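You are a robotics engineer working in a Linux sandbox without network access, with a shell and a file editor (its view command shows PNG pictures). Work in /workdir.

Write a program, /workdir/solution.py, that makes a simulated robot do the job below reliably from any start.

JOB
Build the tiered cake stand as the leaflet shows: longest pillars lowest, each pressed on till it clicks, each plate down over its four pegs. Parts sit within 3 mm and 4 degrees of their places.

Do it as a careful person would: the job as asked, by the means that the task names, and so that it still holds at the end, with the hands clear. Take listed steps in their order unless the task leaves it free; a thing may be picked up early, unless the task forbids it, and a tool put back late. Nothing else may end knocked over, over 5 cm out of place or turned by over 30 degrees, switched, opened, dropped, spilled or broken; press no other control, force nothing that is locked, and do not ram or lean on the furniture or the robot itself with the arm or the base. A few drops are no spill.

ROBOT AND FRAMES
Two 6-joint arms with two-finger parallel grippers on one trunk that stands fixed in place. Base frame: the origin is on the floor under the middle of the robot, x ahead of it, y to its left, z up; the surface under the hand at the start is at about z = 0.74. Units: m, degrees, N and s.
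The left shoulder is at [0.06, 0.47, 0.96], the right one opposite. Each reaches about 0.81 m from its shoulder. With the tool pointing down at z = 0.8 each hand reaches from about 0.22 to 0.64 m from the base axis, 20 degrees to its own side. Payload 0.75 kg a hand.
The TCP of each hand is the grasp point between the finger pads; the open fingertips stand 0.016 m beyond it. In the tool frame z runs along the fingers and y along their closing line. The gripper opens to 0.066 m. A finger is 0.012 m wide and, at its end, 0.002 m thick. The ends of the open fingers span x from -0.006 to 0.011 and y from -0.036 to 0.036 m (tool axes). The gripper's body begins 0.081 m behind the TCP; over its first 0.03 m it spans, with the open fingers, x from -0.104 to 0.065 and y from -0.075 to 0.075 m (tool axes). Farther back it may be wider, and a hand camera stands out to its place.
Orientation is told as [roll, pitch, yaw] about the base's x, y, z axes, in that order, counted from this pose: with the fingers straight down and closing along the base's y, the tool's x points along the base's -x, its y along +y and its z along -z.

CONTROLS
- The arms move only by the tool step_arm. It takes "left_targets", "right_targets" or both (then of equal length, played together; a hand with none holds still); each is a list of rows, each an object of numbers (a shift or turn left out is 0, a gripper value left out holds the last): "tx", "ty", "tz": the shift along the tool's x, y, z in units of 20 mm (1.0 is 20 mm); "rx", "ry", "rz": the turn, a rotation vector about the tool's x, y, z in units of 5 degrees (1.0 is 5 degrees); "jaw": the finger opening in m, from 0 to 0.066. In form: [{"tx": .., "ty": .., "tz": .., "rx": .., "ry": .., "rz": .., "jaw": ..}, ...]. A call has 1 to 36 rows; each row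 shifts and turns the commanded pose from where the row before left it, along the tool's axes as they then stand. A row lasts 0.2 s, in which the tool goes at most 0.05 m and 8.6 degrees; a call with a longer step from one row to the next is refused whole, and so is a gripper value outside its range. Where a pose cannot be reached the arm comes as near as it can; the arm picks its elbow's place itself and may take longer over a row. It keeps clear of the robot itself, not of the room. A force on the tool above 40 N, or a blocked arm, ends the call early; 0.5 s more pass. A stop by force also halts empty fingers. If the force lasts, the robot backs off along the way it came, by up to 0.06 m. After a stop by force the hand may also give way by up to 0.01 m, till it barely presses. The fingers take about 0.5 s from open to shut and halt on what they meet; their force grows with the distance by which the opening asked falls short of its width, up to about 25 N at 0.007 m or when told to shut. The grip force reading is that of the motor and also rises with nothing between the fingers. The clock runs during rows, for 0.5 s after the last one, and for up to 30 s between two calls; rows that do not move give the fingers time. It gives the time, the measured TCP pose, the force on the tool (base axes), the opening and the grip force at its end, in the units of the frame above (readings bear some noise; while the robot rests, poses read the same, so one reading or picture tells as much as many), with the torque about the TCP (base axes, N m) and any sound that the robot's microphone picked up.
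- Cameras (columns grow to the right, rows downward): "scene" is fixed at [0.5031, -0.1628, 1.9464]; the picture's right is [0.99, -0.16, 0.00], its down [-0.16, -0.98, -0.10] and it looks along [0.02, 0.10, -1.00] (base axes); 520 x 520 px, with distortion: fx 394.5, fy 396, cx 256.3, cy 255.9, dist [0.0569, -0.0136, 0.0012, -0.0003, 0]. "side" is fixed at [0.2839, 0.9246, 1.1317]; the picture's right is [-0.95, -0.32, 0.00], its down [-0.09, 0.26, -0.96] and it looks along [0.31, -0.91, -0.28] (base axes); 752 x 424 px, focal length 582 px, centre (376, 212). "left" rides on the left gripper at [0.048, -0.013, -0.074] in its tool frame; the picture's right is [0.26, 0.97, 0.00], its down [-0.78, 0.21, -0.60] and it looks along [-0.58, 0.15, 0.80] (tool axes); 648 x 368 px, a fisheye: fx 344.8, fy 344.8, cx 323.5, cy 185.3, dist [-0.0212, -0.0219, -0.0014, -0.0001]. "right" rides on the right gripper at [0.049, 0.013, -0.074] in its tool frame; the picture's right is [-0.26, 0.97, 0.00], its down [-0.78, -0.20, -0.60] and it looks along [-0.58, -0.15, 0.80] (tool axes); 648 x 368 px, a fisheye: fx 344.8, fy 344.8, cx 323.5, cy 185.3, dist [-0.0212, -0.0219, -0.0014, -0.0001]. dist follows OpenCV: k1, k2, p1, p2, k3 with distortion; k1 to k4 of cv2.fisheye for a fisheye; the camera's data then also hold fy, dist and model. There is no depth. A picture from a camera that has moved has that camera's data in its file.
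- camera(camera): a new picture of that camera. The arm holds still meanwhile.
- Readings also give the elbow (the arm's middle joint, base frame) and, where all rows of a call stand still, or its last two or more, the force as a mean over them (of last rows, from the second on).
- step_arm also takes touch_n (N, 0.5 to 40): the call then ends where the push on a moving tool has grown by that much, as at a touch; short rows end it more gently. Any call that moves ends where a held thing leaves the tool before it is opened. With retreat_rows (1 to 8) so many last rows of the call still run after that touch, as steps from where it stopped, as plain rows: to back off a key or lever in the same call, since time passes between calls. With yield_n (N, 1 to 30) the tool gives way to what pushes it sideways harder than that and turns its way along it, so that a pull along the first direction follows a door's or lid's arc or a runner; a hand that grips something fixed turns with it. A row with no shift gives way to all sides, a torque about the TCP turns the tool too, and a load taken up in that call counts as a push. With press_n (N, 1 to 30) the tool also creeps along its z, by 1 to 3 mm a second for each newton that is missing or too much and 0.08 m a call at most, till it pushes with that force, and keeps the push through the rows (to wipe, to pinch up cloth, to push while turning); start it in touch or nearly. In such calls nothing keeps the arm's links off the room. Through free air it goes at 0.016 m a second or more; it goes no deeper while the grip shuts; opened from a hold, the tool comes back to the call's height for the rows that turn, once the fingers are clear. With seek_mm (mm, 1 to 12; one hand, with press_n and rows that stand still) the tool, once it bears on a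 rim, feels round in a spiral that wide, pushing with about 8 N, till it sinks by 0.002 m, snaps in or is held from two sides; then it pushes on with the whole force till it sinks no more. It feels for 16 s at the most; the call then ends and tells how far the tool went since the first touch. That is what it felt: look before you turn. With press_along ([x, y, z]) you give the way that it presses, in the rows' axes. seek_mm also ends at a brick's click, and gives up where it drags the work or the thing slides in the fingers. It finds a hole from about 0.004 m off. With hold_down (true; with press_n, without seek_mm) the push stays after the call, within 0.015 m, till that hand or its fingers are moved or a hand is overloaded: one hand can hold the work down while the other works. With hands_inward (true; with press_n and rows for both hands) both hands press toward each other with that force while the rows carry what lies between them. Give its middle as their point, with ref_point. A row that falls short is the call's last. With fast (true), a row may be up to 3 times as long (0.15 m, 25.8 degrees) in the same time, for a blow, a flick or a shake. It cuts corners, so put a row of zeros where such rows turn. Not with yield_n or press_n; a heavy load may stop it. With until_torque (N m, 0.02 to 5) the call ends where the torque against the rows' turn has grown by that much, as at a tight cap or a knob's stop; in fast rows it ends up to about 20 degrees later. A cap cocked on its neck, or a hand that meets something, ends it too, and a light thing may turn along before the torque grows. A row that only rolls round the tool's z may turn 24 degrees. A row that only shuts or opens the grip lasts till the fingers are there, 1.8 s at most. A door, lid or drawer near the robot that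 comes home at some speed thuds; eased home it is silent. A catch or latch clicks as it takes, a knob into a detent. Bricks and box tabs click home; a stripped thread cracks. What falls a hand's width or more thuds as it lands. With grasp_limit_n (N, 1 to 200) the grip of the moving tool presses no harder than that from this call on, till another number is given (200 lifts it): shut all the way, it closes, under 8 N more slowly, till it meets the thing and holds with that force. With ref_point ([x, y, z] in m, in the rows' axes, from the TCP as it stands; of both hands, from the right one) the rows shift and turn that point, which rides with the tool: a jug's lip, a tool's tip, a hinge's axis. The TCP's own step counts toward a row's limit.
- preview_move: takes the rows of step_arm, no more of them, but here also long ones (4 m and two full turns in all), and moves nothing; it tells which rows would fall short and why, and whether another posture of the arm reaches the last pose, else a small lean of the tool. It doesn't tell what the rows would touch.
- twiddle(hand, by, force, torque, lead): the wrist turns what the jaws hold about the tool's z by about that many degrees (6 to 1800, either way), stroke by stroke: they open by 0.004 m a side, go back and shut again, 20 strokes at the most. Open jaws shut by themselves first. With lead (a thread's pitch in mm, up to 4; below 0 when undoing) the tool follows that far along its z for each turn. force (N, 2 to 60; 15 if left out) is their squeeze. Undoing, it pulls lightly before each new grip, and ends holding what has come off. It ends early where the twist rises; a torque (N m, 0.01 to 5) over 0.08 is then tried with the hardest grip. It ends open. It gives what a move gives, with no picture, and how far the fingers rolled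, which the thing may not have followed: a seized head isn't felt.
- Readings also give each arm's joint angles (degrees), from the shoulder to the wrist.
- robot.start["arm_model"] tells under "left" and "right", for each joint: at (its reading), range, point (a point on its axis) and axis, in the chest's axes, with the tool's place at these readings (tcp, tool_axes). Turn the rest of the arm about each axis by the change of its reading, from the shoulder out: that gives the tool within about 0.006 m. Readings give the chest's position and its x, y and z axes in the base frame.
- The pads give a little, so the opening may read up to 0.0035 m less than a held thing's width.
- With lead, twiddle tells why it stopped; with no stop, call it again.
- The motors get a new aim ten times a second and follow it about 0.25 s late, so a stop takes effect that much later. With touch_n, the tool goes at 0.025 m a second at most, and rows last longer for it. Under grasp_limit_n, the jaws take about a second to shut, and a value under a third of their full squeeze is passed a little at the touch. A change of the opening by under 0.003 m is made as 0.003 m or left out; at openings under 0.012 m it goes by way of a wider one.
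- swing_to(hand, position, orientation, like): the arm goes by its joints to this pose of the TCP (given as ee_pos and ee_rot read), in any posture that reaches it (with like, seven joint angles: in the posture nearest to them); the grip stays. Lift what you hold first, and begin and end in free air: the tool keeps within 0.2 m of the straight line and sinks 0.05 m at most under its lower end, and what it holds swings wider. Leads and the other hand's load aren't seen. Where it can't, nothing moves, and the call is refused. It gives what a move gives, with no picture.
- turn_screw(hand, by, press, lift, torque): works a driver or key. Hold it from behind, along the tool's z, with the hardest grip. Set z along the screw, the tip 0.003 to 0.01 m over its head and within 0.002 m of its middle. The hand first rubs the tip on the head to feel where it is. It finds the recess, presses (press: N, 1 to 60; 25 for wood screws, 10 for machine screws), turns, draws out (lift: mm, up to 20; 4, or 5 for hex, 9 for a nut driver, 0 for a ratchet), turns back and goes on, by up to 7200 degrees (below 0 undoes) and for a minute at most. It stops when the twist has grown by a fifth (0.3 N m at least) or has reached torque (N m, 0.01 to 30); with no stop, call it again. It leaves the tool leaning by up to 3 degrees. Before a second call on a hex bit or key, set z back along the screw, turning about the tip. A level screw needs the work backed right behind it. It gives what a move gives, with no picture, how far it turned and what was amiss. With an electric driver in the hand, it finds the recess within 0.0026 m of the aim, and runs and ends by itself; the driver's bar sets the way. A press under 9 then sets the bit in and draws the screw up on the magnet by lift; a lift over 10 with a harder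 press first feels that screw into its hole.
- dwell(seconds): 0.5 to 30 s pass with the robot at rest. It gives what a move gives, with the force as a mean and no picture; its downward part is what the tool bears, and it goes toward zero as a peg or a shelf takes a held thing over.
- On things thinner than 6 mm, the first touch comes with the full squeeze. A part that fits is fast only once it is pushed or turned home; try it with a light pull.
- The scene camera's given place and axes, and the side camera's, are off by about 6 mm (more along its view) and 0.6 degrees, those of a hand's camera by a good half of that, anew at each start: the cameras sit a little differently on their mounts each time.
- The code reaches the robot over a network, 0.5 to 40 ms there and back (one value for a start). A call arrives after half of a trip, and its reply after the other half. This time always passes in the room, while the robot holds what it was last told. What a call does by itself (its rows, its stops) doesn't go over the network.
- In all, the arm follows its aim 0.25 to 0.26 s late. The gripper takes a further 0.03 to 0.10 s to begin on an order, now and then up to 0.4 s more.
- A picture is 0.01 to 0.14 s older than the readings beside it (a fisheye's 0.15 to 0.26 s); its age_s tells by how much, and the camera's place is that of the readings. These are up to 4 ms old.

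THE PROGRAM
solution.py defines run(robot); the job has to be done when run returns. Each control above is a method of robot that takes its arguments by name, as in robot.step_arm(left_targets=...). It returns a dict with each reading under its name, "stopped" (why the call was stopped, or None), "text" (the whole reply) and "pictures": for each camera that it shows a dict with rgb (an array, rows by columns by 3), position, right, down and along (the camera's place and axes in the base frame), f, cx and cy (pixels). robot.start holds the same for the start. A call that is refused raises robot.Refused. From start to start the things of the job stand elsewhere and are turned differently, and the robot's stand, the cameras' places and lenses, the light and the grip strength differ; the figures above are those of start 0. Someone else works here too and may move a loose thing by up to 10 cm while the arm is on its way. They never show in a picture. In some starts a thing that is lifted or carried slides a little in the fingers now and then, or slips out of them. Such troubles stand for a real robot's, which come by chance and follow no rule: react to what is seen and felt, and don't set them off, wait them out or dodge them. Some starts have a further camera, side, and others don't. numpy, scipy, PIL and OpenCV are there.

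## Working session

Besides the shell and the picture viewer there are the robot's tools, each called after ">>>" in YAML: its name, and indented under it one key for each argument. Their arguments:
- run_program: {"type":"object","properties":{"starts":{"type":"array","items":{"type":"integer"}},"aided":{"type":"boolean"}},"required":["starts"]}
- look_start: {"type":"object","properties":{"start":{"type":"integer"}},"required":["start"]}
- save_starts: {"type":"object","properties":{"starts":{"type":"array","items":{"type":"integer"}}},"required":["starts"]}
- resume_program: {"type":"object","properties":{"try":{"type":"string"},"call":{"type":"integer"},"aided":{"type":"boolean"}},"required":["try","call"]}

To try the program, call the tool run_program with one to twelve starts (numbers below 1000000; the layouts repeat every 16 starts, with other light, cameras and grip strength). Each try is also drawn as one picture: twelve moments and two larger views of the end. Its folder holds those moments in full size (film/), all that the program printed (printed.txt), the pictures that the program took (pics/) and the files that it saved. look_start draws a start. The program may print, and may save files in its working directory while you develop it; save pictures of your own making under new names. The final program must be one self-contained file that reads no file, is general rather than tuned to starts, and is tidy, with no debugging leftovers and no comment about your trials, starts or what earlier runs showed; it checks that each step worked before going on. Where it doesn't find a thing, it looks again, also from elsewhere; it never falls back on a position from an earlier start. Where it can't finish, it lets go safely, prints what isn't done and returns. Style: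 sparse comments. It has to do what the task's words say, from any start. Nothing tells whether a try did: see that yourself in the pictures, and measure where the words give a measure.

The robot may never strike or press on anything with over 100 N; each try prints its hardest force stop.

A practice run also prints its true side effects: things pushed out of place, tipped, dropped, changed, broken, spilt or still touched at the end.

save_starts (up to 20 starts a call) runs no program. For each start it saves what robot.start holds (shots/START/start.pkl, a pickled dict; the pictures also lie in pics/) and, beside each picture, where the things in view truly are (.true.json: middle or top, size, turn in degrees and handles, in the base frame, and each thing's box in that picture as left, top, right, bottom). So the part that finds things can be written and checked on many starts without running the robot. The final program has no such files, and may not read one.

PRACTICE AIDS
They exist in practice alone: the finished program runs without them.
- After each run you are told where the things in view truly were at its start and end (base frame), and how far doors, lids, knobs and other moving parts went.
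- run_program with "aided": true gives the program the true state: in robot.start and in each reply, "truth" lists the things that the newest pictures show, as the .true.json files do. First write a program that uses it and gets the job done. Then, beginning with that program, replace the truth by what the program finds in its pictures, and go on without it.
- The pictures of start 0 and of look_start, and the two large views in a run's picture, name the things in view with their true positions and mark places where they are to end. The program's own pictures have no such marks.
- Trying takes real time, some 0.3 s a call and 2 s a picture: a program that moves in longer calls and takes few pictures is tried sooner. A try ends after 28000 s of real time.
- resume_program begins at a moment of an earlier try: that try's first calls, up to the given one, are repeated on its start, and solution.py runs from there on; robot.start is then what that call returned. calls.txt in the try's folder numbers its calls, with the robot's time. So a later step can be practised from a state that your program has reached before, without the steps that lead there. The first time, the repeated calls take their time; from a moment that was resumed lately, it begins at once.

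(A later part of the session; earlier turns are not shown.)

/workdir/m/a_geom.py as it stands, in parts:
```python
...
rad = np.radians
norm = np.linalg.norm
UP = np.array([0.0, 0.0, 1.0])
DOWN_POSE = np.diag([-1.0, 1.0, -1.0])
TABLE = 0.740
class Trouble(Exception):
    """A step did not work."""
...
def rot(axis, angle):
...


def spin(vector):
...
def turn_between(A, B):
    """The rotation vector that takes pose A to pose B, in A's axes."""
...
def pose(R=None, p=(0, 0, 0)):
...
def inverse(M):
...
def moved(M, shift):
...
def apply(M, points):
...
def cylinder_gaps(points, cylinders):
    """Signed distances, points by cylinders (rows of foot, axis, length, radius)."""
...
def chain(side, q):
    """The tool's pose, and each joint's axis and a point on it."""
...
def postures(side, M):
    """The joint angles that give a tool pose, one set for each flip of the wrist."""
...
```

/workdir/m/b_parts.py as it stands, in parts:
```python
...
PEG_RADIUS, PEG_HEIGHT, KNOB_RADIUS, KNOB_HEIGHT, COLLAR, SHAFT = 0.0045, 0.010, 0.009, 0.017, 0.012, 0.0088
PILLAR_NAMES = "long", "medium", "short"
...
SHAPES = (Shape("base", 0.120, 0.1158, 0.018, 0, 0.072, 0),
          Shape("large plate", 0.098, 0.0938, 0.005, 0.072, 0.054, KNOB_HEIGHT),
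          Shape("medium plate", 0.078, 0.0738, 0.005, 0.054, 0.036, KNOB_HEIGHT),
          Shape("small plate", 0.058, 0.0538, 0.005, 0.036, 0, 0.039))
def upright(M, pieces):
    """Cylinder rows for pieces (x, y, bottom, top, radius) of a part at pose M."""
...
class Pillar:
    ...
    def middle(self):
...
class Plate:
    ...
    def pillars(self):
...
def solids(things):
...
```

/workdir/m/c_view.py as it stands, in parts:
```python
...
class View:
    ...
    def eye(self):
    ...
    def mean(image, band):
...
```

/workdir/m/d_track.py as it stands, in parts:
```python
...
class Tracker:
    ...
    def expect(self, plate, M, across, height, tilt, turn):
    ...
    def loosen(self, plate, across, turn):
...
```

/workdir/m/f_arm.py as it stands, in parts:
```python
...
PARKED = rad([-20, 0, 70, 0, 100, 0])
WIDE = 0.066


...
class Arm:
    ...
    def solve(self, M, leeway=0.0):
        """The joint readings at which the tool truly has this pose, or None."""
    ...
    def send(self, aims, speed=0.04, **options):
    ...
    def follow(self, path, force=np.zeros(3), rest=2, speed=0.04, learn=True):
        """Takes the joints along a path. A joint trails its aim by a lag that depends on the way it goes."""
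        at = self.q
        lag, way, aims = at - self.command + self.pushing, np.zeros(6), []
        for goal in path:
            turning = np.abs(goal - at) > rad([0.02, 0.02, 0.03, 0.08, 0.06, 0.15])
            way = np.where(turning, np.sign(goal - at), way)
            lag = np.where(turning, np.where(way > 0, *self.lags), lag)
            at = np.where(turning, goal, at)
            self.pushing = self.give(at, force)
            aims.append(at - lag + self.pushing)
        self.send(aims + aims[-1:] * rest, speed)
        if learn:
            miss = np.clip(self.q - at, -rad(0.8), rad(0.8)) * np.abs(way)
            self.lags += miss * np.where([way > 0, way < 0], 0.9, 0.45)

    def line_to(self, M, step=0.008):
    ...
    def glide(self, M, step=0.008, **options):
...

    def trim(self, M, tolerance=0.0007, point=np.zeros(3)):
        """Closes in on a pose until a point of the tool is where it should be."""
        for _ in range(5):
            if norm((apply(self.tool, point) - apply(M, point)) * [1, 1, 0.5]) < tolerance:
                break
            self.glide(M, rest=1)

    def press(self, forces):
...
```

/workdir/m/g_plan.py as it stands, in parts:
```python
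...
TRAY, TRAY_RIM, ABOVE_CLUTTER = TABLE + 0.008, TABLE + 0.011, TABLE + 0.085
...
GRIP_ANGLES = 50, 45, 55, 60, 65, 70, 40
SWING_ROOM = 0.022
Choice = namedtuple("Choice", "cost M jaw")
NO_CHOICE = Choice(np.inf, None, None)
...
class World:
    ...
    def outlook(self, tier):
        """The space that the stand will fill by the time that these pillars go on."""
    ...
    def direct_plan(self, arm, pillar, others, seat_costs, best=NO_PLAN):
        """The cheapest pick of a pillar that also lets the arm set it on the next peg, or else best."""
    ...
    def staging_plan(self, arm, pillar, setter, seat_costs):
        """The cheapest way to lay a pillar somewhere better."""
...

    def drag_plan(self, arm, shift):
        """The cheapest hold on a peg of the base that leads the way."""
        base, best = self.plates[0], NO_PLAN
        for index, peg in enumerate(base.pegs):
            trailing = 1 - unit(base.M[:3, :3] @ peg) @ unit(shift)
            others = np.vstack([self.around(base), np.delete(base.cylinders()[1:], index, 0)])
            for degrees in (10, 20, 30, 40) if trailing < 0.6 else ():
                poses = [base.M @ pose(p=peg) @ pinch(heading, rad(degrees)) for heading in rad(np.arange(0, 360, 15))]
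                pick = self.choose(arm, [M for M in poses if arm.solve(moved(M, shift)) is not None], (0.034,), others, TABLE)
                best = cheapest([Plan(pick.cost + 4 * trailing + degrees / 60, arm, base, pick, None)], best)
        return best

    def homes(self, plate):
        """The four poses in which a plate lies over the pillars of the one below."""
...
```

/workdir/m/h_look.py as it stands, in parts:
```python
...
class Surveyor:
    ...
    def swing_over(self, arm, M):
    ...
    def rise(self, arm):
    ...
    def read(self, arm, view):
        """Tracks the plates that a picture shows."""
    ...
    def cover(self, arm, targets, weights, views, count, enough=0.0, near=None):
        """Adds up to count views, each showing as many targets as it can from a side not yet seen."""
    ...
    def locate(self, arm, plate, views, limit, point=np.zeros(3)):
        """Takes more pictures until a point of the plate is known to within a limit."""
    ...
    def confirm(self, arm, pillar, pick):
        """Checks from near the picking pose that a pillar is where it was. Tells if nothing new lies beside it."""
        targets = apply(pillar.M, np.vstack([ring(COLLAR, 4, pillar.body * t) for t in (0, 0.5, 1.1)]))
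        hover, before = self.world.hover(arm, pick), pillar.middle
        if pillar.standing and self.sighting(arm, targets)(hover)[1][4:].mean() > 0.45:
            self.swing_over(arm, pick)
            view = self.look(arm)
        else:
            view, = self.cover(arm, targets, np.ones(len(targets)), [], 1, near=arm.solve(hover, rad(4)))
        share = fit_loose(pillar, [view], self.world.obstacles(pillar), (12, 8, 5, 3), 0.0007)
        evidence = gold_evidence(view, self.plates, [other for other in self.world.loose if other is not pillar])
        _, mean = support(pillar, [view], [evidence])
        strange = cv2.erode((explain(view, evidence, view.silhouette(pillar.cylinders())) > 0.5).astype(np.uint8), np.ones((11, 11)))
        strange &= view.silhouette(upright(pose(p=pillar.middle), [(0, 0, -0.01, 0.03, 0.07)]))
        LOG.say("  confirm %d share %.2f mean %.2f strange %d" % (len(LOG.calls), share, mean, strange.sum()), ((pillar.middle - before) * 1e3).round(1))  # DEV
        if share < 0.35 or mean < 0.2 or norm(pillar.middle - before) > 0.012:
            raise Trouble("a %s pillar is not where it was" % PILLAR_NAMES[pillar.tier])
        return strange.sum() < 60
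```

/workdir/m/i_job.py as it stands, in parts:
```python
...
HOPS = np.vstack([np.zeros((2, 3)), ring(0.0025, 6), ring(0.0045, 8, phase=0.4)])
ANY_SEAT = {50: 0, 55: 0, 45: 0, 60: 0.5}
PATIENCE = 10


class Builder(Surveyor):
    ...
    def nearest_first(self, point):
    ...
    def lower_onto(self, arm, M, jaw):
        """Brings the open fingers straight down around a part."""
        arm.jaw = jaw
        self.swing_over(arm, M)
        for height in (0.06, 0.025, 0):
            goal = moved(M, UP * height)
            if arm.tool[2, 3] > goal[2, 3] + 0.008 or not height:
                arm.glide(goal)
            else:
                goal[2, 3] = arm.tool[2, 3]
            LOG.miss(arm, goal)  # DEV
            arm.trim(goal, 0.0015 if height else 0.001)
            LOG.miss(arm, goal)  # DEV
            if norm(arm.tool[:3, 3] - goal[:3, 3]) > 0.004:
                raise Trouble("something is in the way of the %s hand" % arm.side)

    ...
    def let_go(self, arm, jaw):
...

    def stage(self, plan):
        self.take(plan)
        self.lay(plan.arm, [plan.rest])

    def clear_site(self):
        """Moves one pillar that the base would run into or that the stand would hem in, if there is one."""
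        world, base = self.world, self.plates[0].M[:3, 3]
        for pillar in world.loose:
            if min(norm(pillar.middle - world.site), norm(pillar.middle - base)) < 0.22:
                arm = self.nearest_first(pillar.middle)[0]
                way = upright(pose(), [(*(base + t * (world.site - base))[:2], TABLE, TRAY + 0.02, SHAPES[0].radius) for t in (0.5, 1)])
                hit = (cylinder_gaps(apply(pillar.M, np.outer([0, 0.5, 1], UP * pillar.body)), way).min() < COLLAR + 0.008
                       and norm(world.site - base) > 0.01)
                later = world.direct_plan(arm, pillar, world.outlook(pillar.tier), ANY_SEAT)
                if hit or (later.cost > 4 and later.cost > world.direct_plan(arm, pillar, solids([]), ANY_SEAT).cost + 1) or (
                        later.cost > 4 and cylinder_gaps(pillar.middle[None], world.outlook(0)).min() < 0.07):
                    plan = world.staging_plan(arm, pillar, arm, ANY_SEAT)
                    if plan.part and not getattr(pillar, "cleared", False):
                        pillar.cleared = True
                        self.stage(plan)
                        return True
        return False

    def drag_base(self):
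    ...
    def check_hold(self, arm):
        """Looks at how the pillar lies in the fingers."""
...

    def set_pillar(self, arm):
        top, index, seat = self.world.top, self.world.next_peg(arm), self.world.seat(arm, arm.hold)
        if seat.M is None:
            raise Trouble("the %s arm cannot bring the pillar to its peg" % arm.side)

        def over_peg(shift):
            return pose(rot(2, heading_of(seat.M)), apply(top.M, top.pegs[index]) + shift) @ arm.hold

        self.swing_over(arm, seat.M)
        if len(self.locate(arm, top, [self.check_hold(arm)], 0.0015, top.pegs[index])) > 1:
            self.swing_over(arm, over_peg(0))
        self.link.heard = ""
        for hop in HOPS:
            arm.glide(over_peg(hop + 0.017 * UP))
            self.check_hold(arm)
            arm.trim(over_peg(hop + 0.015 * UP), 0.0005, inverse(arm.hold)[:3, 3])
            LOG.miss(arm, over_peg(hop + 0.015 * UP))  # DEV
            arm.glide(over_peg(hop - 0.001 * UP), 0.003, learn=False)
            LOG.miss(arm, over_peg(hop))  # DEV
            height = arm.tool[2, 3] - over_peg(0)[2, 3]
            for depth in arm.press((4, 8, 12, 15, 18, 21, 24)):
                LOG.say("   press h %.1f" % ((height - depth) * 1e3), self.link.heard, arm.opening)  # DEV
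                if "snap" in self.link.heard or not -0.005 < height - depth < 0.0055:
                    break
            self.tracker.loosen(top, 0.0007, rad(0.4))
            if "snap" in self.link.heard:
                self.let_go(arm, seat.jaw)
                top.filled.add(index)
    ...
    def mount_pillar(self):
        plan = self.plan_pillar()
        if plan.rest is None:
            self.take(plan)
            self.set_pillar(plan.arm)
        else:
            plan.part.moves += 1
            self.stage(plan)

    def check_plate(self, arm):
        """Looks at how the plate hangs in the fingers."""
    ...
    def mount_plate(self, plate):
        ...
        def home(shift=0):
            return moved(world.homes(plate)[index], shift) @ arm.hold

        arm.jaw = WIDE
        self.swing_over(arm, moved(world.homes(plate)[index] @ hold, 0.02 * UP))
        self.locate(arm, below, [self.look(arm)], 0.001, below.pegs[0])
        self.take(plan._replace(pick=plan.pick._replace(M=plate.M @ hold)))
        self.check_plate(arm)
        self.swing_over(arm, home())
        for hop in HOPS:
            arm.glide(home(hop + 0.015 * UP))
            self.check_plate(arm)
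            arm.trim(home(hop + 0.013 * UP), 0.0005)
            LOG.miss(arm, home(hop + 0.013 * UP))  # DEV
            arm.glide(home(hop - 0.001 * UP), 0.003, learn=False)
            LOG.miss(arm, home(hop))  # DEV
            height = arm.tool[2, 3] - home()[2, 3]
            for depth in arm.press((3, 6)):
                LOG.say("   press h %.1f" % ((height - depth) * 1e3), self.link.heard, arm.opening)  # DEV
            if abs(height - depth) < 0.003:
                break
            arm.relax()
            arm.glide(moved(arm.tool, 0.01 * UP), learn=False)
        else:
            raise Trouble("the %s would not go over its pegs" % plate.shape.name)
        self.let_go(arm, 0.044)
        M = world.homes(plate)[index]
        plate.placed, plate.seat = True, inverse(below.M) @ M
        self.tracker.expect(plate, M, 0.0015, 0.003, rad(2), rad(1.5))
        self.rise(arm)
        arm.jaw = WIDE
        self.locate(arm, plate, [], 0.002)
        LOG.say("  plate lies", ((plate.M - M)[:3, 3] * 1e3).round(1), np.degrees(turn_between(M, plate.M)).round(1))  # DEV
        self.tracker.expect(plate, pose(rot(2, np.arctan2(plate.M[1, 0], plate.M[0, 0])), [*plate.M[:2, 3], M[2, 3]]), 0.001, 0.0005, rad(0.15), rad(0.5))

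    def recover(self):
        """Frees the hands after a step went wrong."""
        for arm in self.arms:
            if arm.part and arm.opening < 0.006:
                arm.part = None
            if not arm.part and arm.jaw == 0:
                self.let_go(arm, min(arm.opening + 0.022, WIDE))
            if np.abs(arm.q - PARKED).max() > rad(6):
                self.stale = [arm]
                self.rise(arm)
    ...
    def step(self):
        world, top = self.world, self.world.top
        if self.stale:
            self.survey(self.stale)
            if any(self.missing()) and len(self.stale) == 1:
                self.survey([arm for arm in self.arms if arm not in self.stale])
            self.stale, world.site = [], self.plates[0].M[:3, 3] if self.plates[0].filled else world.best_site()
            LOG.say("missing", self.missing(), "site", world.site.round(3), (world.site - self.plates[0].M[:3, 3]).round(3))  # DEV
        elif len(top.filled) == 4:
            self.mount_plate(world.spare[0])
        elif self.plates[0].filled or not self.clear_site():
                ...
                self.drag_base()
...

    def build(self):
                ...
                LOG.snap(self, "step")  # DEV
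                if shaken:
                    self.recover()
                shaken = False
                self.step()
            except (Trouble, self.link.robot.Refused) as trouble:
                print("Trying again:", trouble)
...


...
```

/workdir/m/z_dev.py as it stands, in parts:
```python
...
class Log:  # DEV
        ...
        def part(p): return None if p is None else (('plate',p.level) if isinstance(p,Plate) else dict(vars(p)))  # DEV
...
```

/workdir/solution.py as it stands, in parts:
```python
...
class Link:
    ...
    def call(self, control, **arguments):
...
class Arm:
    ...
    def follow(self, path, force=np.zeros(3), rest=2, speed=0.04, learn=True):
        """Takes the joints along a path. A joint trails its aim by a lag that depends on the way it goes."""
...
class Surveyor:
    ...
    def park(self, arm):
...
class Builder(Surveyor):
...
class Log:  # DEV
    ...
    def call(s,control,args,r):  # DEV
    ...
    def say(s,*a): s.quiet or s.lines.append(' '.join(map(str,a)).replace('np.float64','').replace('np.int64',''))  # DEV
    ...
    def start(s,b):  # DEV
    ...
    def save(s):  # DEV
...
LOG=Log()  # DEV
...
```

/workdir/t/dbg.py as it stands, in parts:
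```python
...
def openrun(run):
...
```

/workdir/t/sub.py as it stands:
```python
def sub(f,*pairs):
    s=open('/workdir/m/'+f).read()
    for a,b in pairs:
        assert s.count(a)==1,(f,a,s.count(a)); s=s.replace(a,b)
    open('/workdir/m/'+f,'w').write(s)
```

```bash
cd /workdir; cat > t/lag2.py <<'E'
exec(open('/workdir/t/dbg.py').read())
def series(L,side):
    out=[]; C=None
    for n,c in enumerate(L['calls']):
        r=c['r']
        if c['name']=='swing_to' and c['args']['hand']==side: C=pose(Rotation.from_euler('xyz',c['args']['orientation'],degrees=True).as_matrix()@DOWN_POSE,c['args']['position'])
        rows=c['args'].get(side+'_targets')
        if not rows or C is None: continue
        rough=rad(r[side+'_joint angles'])[[0,1,3,4,5,6]]; near=lambda M:min(postures(side,M),key=lambda q:np.abs(q-rough).sum(),default=rough)
        for w in rows: C=C@pose(spin(rad(5)*np.array([w['rx'],w['ry'],w['rz']])),0.02*np.array([w['tx'],w['ty'],w['tz']]))
        out.append((n+1,len(rows),np.degrees(near(C)),np.degrees(rough),C[:3,3].copy(),np.array(r[side+'_ee_pos']),r['clock']))
    return out
if __name__=='__main__':
    run,L=openrun(sys.argv[1]); S=series(L,sys.argv[2]); np.set_printoptions(precision=2,formatter={'float':lambda x:'%4.1f'%x})
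    for a,b in zip(S,S[1:]):
        if int(sys.argv[3])<=b[0]<=int(sys.argv[4]): print(b[0],'%2d'%b[1],'dc',b[2]-a[2],'dq',b[3]-a[3],'lag',b[3]-b[2],'dC',(b[4]-a[4])*1e3,'dP',(b[5]-a[5])*1e3)
E
python3 t/lag2.py 017 left 640 680
```

```text
640  5 dc [ 0.0  3.0  2.3 -1.8 -2.2  2.3] dq [-0.3  1.5  1.6 -1.3 -2.1  1.9] lag [-0.0 -0.1  1.6  0.4 -0.4 -0.5] dC [ 1.5 -0.7 -47.8] dP [ 3.2  1.6 -25.2]
641  2 dc [ 0.3  0.6 -0.5 -0.9 -0.6  1.0] dq [ 0.3  0.8 -0.5 -1.4 -0.5  1.8] lag [ 0.0  0.1  1.6 -0.1 -0.2  0.3] dC [-0.1 -3.9 -1.8] dP [ 0.9 -3.0 -2.9]
642  3 dc [ 0.0 -0.0  0.0  0.5  0.2  0.0] dq [ 0.0  0.2 -0.2  0.4  0.3  0.0] lag [-0.0  0.3  1.4 -0.2 -0.1  0.3] dC [-1.3 -0.3 -1.0] dP [-0.4  0.0 -1.7]
643  3 dc [ 0.0  0.0 -0.0  0.4  0.1 -0.0] dq [ 0.0  0.0  0.0  0.0  0.0  0.0] lag [-0.1  0.3  1.4 -0.6 -0.2  0.3] dC [-0.9 -0.3 -0.6] dP [-0.4 -0.4 -0.1]
644  3 dc [ 0.0  0.0  0.0  0.2  0.1 -0.0] dq [ 0.0  0.2 -0.4  0.5  0.4 -0.1] lag [-0.1  0.5  1.0 -0.3  0.0  0.2] dC [-0.5  0.1 -0.5] dP [-0.6 -0.3 -1.2]
645  3 dc [-0.0 -0.0  0.0 -0.1  0.1  0.0] dq [ 0.0  0.0 -0.1  0.0  0.0  0.0] lag [-0.1  0.5  0.9 -0.2 -0.1  0.2] dC [ 0.1  0.4 -0.2] dP [ 0.0 -0.1  0.0]
646  2 dc [-0.0  0.1  0.3 -0.2 -0.4  0.3] dq [ 0.0  0.3  0.0  0.0  0.0  0.0] lag [-0.1  0.7  0.6  0.0  0.3 -0.1] dC [ 0.0 -0.0 -2.6] dP [ 0.0  0.0 -3.3]
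647  4 dc [ 0.1 -2.4 -4.2  1.9  4.1 -3.8] dq [ 0.1 -1.1 -3.1  1.9  3.5 -3.3] lag [-0.0  2.0  1.7 -0.0 -0.3  0.4] dC [-0.3  1.0 51.5] dP [-0.3  0.6 28.4]
648  4 dc [-0.4 -0.2  3.7 -2.0 -3.3  2.4] dq [-0.1 -0.4  3.1 -2.0 -3.1  2.2] lag [ 0.2  1.8  1.1 -0.1 -0.1  0.2] dC [ 3.3  3.0 -16.4] dP [ 0.8  0.5 -9.5]
649  3 dc [-0.0  2.4  1.1 -0.4 -1.3  0.6] dq [-0.2  1.2  0.4 -0.1 -0.9  0.2] lag [ 0.1  0.6  0.4  0.2  0.3 -0.3] dC [ 0.2 -1.2 -34.8] dP [ 1.5  0.4 -17.1]
650  2 dc [ 0.3 -0.0  0.0  0.0  0.3  0.0] dq [ 0.0  0.1  0.0 -0.2  0.0  0.4] lag [-0.2  0.7  0.4  0.0 -0.0  0.1] dC [-2.7 -1.3 -0.7] dP [ 0.4  0.1  0.1]
651  2 dc [ 0.2 -0.0  0.0  0.0  0.3  0.0] dq [ 0.2  0.0  0.4  0.1  0.0 -0.2] lag [-0.2  0.7  0.8  0.1 -0.3 -0.1] dC [-2.1 -1.0 -0.6] dP [-2.5 -0.4 -3.9]
652  2 dc [-0.0 -0.0  0.0 -0.0 -0.4  0.0] dq [ 0.1  0.0 -0.3  0.0  0.3  0.0] lag [-0.1  0.7  0.5  0.1  0.4 -0.1] dC [ 0.2 -1.0  0.9] dP [-1.2 -1.4  1.9]
653  2 dc [-0.2 -0.0  0.0 -0.0 -0.2  0.0] dq [ 0.0  0.0  0.2  0.2 -0.8  0.0] lag [ 0.1  0.7  0.7  0.3 -0.2 -0.1] dC [ 2.2  1.5  0.3] dP [ 0.2 -1.5 -0.5]
654  2 dc [-0.0 -0.1 -0.2  0.1  0.2 -0.2] dq [ 0.0  0.0  0.1  0.0 -0.1  0.0] lag [ 0.1  0.8  1.0  0.2 -0.5  0.1] dC [-0.0  0.0  1.3] dP [ 0.3  0.1 -0.3]
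655  4 dc [-0.3 -2.5 -4.1  2.6  3.9 -3.6] dq [-0.3 -1.2 -3.4  2.2  3.9 -3.4] lag [ 0.1  2.1  1.7 -0.2 -0.5  0.3] dC [ 2.1  3.1 51.5] dP [ 2.9  3.6 30.1]
656  4 dc [ 0.5 -0.1  3.6 -2.0 -3.0  2.9] dq [ 0.2  0.0  2.3 -1.7 -2.7  2.5] lag [-0.1  2.2  0.4  0.1 -0.2 -0.1] dC [-4.5 -3.2 -18.2] dP [-1.5 -2.6 -9.6]
657  3 dc [-0.0  3.4 -1.5 -0.2 -0.2  0.2] dq [ 0.1  1.6 -0.5 -0.6 -0.3  0.9] lag [-0.0  0.3  1.4 -0.3 -0.4  0.6] dC [ 3.0 -3.9 -30.0] dP [ 0.2 -2.2 -15.3]
658  2 dc [-0.3 -2.0 -0.2  0.4  0.3 -0.7] dq [ 0.0  0.0 -1.0  0.9  0.6 -1.3] lag [ 0.2  2.3  0.6  0.1 -0.1 -0.0] dC [ 1.7  2.5 25.6] dP [-0.3 -1.4  5.3]
659  2 dc [-0.1 -0.1  1.3 -0.3 -0.3  0.3] dq [-0.1 -0.1  1.1 -0.6 -0.4  0.6] lag [ 0.3  2.3  0.5 -0.2 -0.2  0.3] dC [ 0.2  3.1 -8.2] dP [ 0.8  2.7 -6.2]
660  2 dc [-0.0 -0.1 -0.8 -0.0 -0.0  0.0] dq [-0.2 -0.2 -0.2  0.6  0.2 -0.6] lag [ 0.1  2.2  1.1  0.4 -0.0 -0.3] dC [ 1.4 -1.2  7.7] dP [ 1.4  1.0  4.1]
661  2 dc [ 0.4  2.1 -0.0 -0.0  0.0 -0.1] dq [ 0.2  0.2 -0.2 -0.1 -0.1  0.0] lag [-0.1  0.3  0.9  0.3 -0.1 -0.2] dC [-3.7 -3.7 -25.6] dP [-1.2 -1.8 -1.0]
662  4 dc [ 0.0  0.2  1.3 -1.0 -0.9  1.4] dq [ 0.0  0.4  0.6 -0.7 -0.6  0.8] lag [-0.2  0.6  0.2  0.6  0.2 -0.8] dC [-0.3  1.1 -9.1] dP [ 0.2  0.0 -7.0]
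663  4 dc [-0.4 -4.4 -1.9  2.7  3.5 -3.5] dq [-0.3 -2.4 -2.1  2.3  3.9 -3.2] lag [-0.1  2.6  0.0  0.2  0.6 -0.5] dC [-0.6  6.9 59.0] dP [ 0.1  6.2 34.5]
664  5 dc [ 0.5  2.7  3.0 -1.9 -2.9  2.7] dq [ 0.4  0.4  3.6 -1.9 -3.5  2.9] lag [-0.1  0.3  0.6  0.2 -0.1 -0.4] dC [-3.3 -4.5 -47.7] dP [-4.3 -3.2 -23.1]
665  2 dc [-0.3  1.6 -2.1 -0.1 -0.2  0.0] dq [ 0.0  1.9 -2.1  0.1  0.0 -0.3] lag [ 0.1  0.6  0.6  0.4  0.2 -0.7] dC [ 5.8 -2.7 -3.5] dP [ 3.4 -3.9 -7.6]
666  3 dc [-0.0  0.0 -0.0 -0.6  0.2 -0.0] dq [-0.1  0.0 -0.1 -0.3  0.1  0.3] lag [ 0.1  0.6  0.5  0.8  0.1 -0.4] dC [ 1.2  1.4  0.3] dP [ 1.0  0.5  0.6]
667  3 dc [-0.0  0.0 -0.0  0.0  0.2 -0.0] dq [-0.1  0.0  0.1  0.0 -0.2  0.0] lag [-0.0  0.6  0.6  0.8 -0.3 -0.4] dC [-0.1  0.6 -0.5] dP [ 0.8  0.3 -0.2]
668  3 dc [ 0.0 -0.0  0.0  0.5  0.3 -0.0] dq [ 0.0  0.0  0.1 -0.4  0.3  0.4] lag [-0.1  0.6  0.7 -0.2 -0.3  0.0] dC [-1.2  0.1 -1.3] dP [ 0.2  1.5 -1.6]
669  3 dc [ 0.0  0.0 -0.0  0.4 -0.3 -0.0] dq [ 0.0  0.1  0.1  0.1 -0.1  0.1] lag [-0.1  0.7  0.8 -0.5 -0.1  0.1] dC [-0.9 -1.7  0.3] dP [ 0.0 -0.2 -0.1]
670  2 dc [ 0.0  0.0  0.2 -0.1 -0.2  0.2] dq [ 0.0  0.0  0.3  0.0 -0.3  0.4] lag [-0.1  0.7  0.9 -0.4 -0.2  0.4] dC [ 0.0 -0.0 -1.3] dP [-0.5  0.1 -2.3]
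671  4 dc [ 0.3 -3.2 -3.5  2.1  3.7 -3.0] dq [ 0.1 -1.6 -3.3  2.6  3.6 -3.5] lag [-0.2  2.3  1.1  0.2 -0.3 -0.1] dC [-3.5  0.0 56.5] dP [-1.5 -0.2 34.1]
672  5 dc [ 0.0 -0.3  4.6 -2.2 -3.0  2.7] dq [ 0.1 -0.4  4.0 -2.5 -2.9  3.1] lag [-0.2  2.2  0.6 -0.2 -0.1  0.2] dC [-1.0  2.3 -22.0] dP [-2.0  1.4 -17.3]
673  2 dc [-0.1  1.1 -1.0  0.0 -0.2 -0.0] dq [ 0.0  0.0 -0.5  0.0  0.0  0.1] lag [-0.1  1.1  1.0 -0.2  0.0  0.4] dC [ 2.4 -1.9 -5.7] dP [ 1.3 -1.0  4.4]
674  2 dc [-0.1  0.9  0.9 -1.0 -1.6  1.3] dq [ 0.0  0.2  0.2 -0.9 -1.6  1.0] lag [-0.0  0.5  0.3 -0.1 -0.0  0.1] dC [ 1.4 -1.2 -13.2] dP [ 1.5 -2.9  0.0]
675  2 dc [-0.1  0.1  2.8 -1.7 -2.5  2.2] dq [ 0.0  0.3  2.0 -1.5 -2.0  2.0] lag [ 0.1  0.7 -0.4  0.1  0.5 -0.1] dC [-0.2  1.3 -15.3] dP [-0.4  0.3 -12.0]
676  2 dc [-0.1 -0.0  1.0 -0.6 -0.8  0.7] dq [ 0.0  0.0  1.4 -0.8 -1.0  1.0] lag [ 0.2  0.7 -0.0 -0.1  0.3  0.2] dC [ 0.4  1.1 -4.7] dP [-0.7  1.3 -8.2]
677  2 dc [-0.1  0.2 -0.2  0.1  0.0 -0.2] dq [ 0.0  0.1  0.0  0.0  0.0  0.0] lag [ 0.3  0.6  0.2 -0.3  0.3  0.4] dC [ 1.0  0.1 -0.5] dP [ 0.0  0.2 -2.5]
678  2 dc [-0.1  0.2 -0.3  0.1  0.0 -0.2] dq [-0.1  0.1  0.0  0.0  0.0 -0.1] lag [ 0.2  0.5  0.5 -0.4  0.3  0.5] dC [ 1.0 -0.1 -0.5] dP [ 1.2  0.9  0.0]
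679  4 dc [ 0.6 -3.7 -4.4  4.2  6.9 -5.4] dq [ 0.2 -2.5 -3.1  4.7  6.3 -5.9] lag [-0.2  1.7  1.8  0.1 -0.4 -0.0] dC [-8.9  1.9 59.8] dP [-6.3  4.3 36.5]
680  5 dc [-0.3  3.7  1.1 -1.0 -2.0  1.3] dq [-0.1  1.8  1.0 -1.2 -2.0  1.5] lag [ 0.1 -0.1  1.7 -0.1 -0.4  0.2] dC [ 5.2 -0.7 -47.8] dP [ 1.9 -2.0 -24.4]
```

```bash
cd /workdir; cat > t/exp2.py <<'E'
def run(robot):
    b=Builder(robot)
    for a in b.arms: b.park(a)
    arm=b.arms[1]; np.set_printoptions(formatter={'float':lambda x:'%5.2f'%x},linewidth=200)
    arm.follow([rad([54.1,44,50,-30.5,38.8,-142.6])]); arm.follow([rad([54.1,46,50,-30.5,38.8,-142.6])],rest=8)
    def go(name,rowsets):
        out=[]
        for rows in rowsets:
            b.link.call('step_arm',left_targets=rows); r=b.link.readings
            out.append(np.r_[np.array(r['left_joint angles'])[[0,1,3,4,5,6]],np.array(r['left_ee_pos'])*1e3,r['left_ee_rot']])
        out=np.array(out); print(name,'sd',out.std(0)); LOG.say(name,'\n',out-out[0])
    go('zero',[[{}]]*8)
    go('tiny',[[{'rz':0.001*(-1)**i}] for i in range(12)])
    go('roll',[[{'rz':0.4},{'rz':-0.4}] for i in range(12)])
    go('roll+rest',[[{'rz':0.4},{'rz':-0.4}]+[{}]*6 for i in range(12)])
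    go('shift',[[{'tx':0.05},{'tx':-0.05}]+[{}]*2 for i in range(12)])
    go('zero',[[{}]]*8)
    arm.follow([rad([54.1,30,50,-30.5,38.8,-142.6])])
    for a in b.arms: b.park(a)
    LOG.start(b); LOG.save()
E
python3 t/build.py; cat t/exp2.py >> solution.py
```

```text
1994 lines
```

>>> run_program:
  starts: [25]
  aided: true

```text
start 25: the program ran to its end; ended at 100 s after 72 calls; force stops 0; side effects: none; picture: runs/018_start25/film.png
truly, at the start (base frame, m): cake stand base middle [0.513, -0.032, 0.754], turned -89.0 degrees; large cake plate middle [0.55, -0.341, 0.759], turned -100.0 degrees; medium cake plate middle [0.58, 0.275, 0.759], turned -92.0 degrees; small cake plate middle [0.42, 0.346, 0.77], turned -92.0 degrees; long pillar middle [0.436, -0.23, 0.789], turned -100.0 degrees; long pillar middle [0.426, -0.289, 0.789], turned -100.0 degrees; long pillar middle [0.416, -0.348, 0.789], turned -100.0 degrees; long pillar middle [0.406, -0.408, 0.789], turned -100.0 degrees; medium pillar middle [0.38, -0.221, 0.782], turned -100.0 degrees; medium pillar middle [0.37, -0.28, 0.782], turned -100.0 degrees; medium pillar middle [0.351, -0.358, 0.76], turned -20.0 degrees; medium pillar middle [0.351, -0.398, 0.782], turned -100.0 degrees; short pillar middle [0.394, 0.262, 0.76], turned -122.0 degrees; short pillar middle [0.468, 0.216, 0.76], turned -100.0 degrees; short pillar middle [0.392, 0.13, 0.756], turned -134.0 degrees; short pillar middle [0.335, 0.169, 0.757], turned 133.0 degrees
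truly, at the end (base frame, m): cake stand base middle [0.513, -0.032, 0.754], turned -89.0 degrees; large cake plate middle [0.55, -0.341, 0.759], turned -100.0 degrees; medium cake plate middle [0.58, 0.275, 0.759], turned -92.0 degrees; small cake plate middle [0.42, 0.346, 0.77], turned -92.0 degrees; long pillar middle [0.436, -0.23, 0.789], turned -100.0 degrees; long pillar middle [0.426, -0.289, 0.789], turned -100.0 degrees; long pillar middle [0.416, -0.348, 0.789], turned -100.0 degrees; long pillar middle [0.406, -0.408, 0.789], turned -100.0 degrees; medium pillar middle [0.38, -0.221, 0.782], turned -100.0 degrees; medium pillar middle [0.37, -0.28, 0.782], turned -100.0 degrees; medium pillar middle [0.351, -0.358, 0.76], turned -20.0 degrees; medium pillar middle [0.351, -0.398, 0.782], turned -100.0 degrees; short pillar middle [0.394, 0.262, 0.76], turned -122.0 degrees; short pillar middle [0.468, 0.216, 0.76], turned -100.0 degrees; short pillar middle [0.392, 0.13, 0.756], turned -134.0 degrees; short pillar middle [0.335, 0.169, 0.757], turned 133.0 degrees
zero sd [ 0.04  0.05  0.06  0.00  0.00  0.00  0.15  0.05  0.04  0.00  0.03  0.00]
tiny sd [ 0.00  0.00  0.04  0.05  0.05  0.05  0.14  0.08  0.42  0.00  0.05  0.05]
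roll sd [ 0.06  0.00  0.22  0.21  0.22  0.23  0.54  0.63  1.45  0.19  0.15  0.20]
roll+rest sd [ 0.00  0.03  0.28  0.28  0.23  0.38  0.37  0.43  1.49  0.26  0.16  0.29]
shift sd [ 0.00  0.00  0.19  0.10  0.08  0.13  0.18  0.29  1.18  0.13  0.09  0.13]
zero sd [ 0.00  0.04  0.03  0.00  0.00  0.00  0.03  0.00  0.05  0.00  0.00  0.00]
```

```bash
cd /workdir; python3 - <<'E'
exec(open('t/sub.py').read())
sub('f_arm.py',
('WIDE = 0.066\n','NIMBLE = np.array([0.12, 0, 0, 1, 1, 1])\nWIDE = 0.066\n'),
('''            self.lags += miss * np.where([way > 0, way < 0], 0.9, 0.45)''','''            self.lags += miss * np.where([way > 0, way < 0], 0.55, 0.25)'''),
('''    def trim(self, M, tolerance=0.0007, point=np.zeros(3)):
        """Closes in on a pose until a point of the tool is where it should be."""
        for _ in range(5):
            if norm((apply(self.tool, point) - apply(M, point)) * [1, 1, 0.5]) < tolerance:
                break
            self.glide(M, rest=1)
''','''    def trim(self, M, tolerance):
        for _ in range(4):
            if norm((self.tool - M)[:3, 3] * [1, 1, 0.6]) < tolerance:
                break
            self.glide(M, rest=1)

    def align(self, M, marks):
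        """Brings points of the tool straight over their places at pose M, with the joints that stick least."""
        for _ in range(5):
            miss = (apply(M, marks) - apply(self.tool, marks))[:, :2]
            if norm(miss, axis=1).max() < 0.0006:
                break
            tool, axes, points = chain(self.side, self.q)
            J = np.vstack([np.cross(axes, mark - points).T[:2] for mark in apply(tool, marks)]) * NIMBLE
            step = NIMBLE * (J.T @ np.linalg.solve(J @ J.T + 2e-4 * np.eye(len(J)), miss.ravel()))
            self.send([self.command + np.clip(step, -rad(1), rad(1))] * 3)

    def sink(self, height):
        """Goes on down to a height, leaving the joints to trail as they do."""
        path = self.line_to(moved(self.tool, UP * min(height - self.tool[2, 3], -0.001)), 0.003)
        self.send(np.array(path + path[-1:]) + self.command - self.q)
'''))
sub('i_job.py',
('arm.trim(goal, 0.0015 if height else 0.001)','arm.trim(goal, 0.002 if height else 0.0014)'),
('''            arm.glide(over_peg(hop + 0.017 * UP))
            self.check_hold(arm)
            arm.trim(over_peg(hop + 0.015 * UP), 0.0005, inverse(arm.hold)[:3, 3])
            LOG.miss(arm, over_peg(hop + 0.015 * UP))  # DEV
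            arm.glide(over_peg(hop - 0.001 * UP), 0.003, learn=False)
            LOG.miss(arm, over_peg(hop))  # DEV
''','''            arm.glide(over_peg(hop + 0.022 * UP))
            self.check_hold(arm)
            self.lower_over(arm, over_peg(hop), np.zeros((1, 3)), PEG_HEIGHT)
'''),
('''            arm.glide(home(hop + 0.015 * UP))
            self.check_plate(arm)
            arm.trim(home(hop + 0.013 * UP), 0.0005)
            LOG.miss(arm, home(hop + 0.013 * UP))  # DEV
            arm.glide(home(hop - 0.001 * UP), 0.003, learn=False)
            LOG.miss(arm, home(hop))  # DEV
''','''            arm.glide(home(hop + 0.02 * UP))
            self.check_plate(arm)
            self.lower_over(arm, home(hop), plate.holes, 0.008)
'''),
('''    def set_pillar(self, arm):''','''    def lower_over(self, arm, M, holes, peg_height):
        """Lowers the load to the tool pose M, lining up its holes just above the pegs."""
        arm.trim(moved(M, UP * (peg_height + 0.012)), 0.002)
        arm.glide(moved(M, UP * (peg_height + 0.004)), rest=1)
        arm.align(M, apply(inverse(arm.hold), holes))
        LOG.miss(arm, M)  # DEV
        arm.sink(M[2, 3] - 0.001)
        LOG.miss(arm, M)  # DEV

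    def set_pillar(self, arm):'''),
('''        self.let_go(arm, 0.044)
        M = world.homes(plate)[index]
        plate.placed, plate.seat = True, inverse(below.M) @ M
        self.tracker.expect(plate, M, 0.0015, 0.003, rad(2), rad(1.5))
        self.rise(arm)
        arm.jaw = WIDE
        self.locate(arm, plate, [], 0.002)
        LOG.say("  plate lies", ((plate.M - M)[:3, 3] * 1e3).round(1), np.degrees(turn_between(M, plate.M)).round(1))  # DEV
        self.tracker.expect(plate, pose(rot(2, np.arctan2(plate.M[1, 0], plate.M[0, 0])), [*plate.M[:2, 3], M[2, 3]]), 0.001, 0.0005, rad(0.15), rad(0.5))
''','''        self.let_go(arm, 0.044)
        self.tracker.expect(plate, world.homes(plate)[index], 0.0015, 0.003, rad(2), rad(1.5))
        self.tracker.loosen(below, 0.0007, rad(0.4))
        self.rise(arm)
        arm.jaw = WIDE
        self.locate(arm, plate, [], 0.002)
        self.accept(plate)

    def accept(self, plate):
        """Counts a plate as part of the stand if it lies down on all four pillars."""
        for M in self.world.homes(plate):
            off = apply(plate.M, plate.holes) - apply(M, plate.holes)
            if np.abs(off).max() < 0.02: LOG.say("  plate lies", (off.mean(0) * 1e3).round(1), (off[:, 2] * 1e3).round(1), (norm(off[:, :2], axis=1).max() * 1e3).round(1))  # DEV
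            if np.abs(off).max() < 0.004:
                plate.placed, plate.seat = True, inverse(self.plates[plate.level - 1].M) @ M
                level = pose(rot(2, np.arctan2(plate.M[1, 0], plate.M[0, 0])), [*plate.M[:2, 3], M[2, 3]])
                return self.tracker.expect(plate, level, 0.001, 0.0005, rad(0.15), rad(0.5))
        raise Trouble("the %s does not lie down on its pillars" % plate.shape.name)
'''),
('''        self.swing_over(arm, home())
''','''        self.swing_over(arm, home())
        self.link.heard = ""  # DEV
'''),
('''    def clear_site(self):
        """Moves one pillar that the base would run into or that the stand would hem in, if there is one."""
        world, base = self.world, self.plates[0].M[:3, 3]
        for pillar in world.loose:
            if min(norm(pillar.middle - world.site), norm(pillar.middle - base)) < 0.22:
                arm = self.nearest_first(pillar.middle)[0]
                way = upright(pose(), [(*(base + t * (world.site - base))[:2], TABLE, TRAY + 0.02, SHAPES[0].radius) for t in (0.5, 1)])
                hit = (cylinder_gaps(apply(pillar.M, np.outer([0, 0.5, 1], UP * pillar.body)), way).min() < COLLAR + 0.008
                       and norm(world.site - base) > 0.01)
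                later = world.direct_plan(arm, pillar, world.outlook(pillar.tier), ANY_SEAT)
                if hit or (later.cost > 4 and later.cost > world.direct_plan(arm, pillar, solids([]), ANY_SEAT).cost + 1) or (
                        later.cost > 4 and cylinder_gaps(pillar.middle[None], world.outlook(0)).min() < 0.07):
                    plan = world.staging_plan(arm, pillar, arm, ANY_SEAT)
                    if plan.part and not getattr(pillar, "cleared", False):
                        pillar.cleared = True
                        self.stage(plan)
                        return True
        return False
''','''    def clear_site(self):
        """Moves one pillar that is in the stand's way, and tells if there was one."""
        for pillar in self.world.loose:
            arm = self.nearest_first(pillar.middle)[0]
            if not pillar.moves and self.world.in_the_way(arm, pillar):
                plan = self.world.staging_plan(arm, pillar, arm, ANY_SEAT)
                if plan.part:
                    self.stage(plan)
                    return True
        return False
'''),
('''    def stage(self, plan):
''','''    def stage(self, plan):
        plan.part.moves += 1
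'''),
('''            plan.part.moves += 1
            self.stage(plan)''','''            self.stage(plan)'''),
('''ANY_SEAT = {50: 0, 55: 0, 45: 0, 60: 0.5}
''',''),
('''        world, top = self.world, self.world.top
        if self.stale:''','''        world, top = self.world, self.world.top
        world.squeeze = 0
        if self.stale:'''),
('''        if shaken:
            self.recover()
        for arm in self.arms:
            self.park(arm)
''','''        for action in [self.recover] * shaken + [functools.partial(self.park, arm) for arm in self.arms]:
            try:
                action()
            except (Trouble, self.link.robot.Refused) as trouble:
                print("Could not get clear:", trouble)
        for plate in self.world.spare:
            below = self.plates[plate.level - 1]
            print("Not done: the %s, and %d of the %s pillars under it."
                  % (plate.shape.name, 4 - len(below.filled), PILLAR_NAMES[below.level]))
'''))
sub('g_plan.py',
('SWING_ROOM = 0.022\n','ANY_SEAT = {50: 0, 55: 0, 45: 0, 60: 0.5}\nSWING_ROOM = 0.022\n'),
('''    def drag_plan(self''','''    def in_the_way(self, arm, pillar):
        """Whether the base would run into a pillar on its way to the site, or the stand would hem it in."""
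        base, axis = self.plates[0].M[:3, 3], apply(pillar.M, np.outer([0, 0.5, 1], UP * pillar.body))
        gap = min(norm((axis - base - t * (self.site - base))[:, :2], axis=1).min() for t in (0.5, 1)) - SHAPES[0].radius
        if gap > 0.08 or (gap < COLLAR + 0.008 and norm(self.site - base) > 0.012):
            return gap < 0.08
        later = self.direct_plan(arm, pillar, self.outlook(pillar.tier), ANY_SEAT).cost
        return later > 4 and (gap < 0.05 or later > self.direct_plan(arm, pillar, solids([]), ANY_SEAT).cost + 1)

    def drag_plan(self'''))
sub('h_look.py',
('''            view, = self.cover(arm, targets, np.ones(len(targets)), [], 1, near=arm.solve(hover, rad(4)))
''','''            views = self.cover(arm, targets, np.ones(len(targets)), [], 1, near=arm.solve(hover, rad(4)))
            if not views:
                return True
            view = views[0]
'''))
E
python3 t/build.py "troubles=4"
```

```text
2033 lines
```

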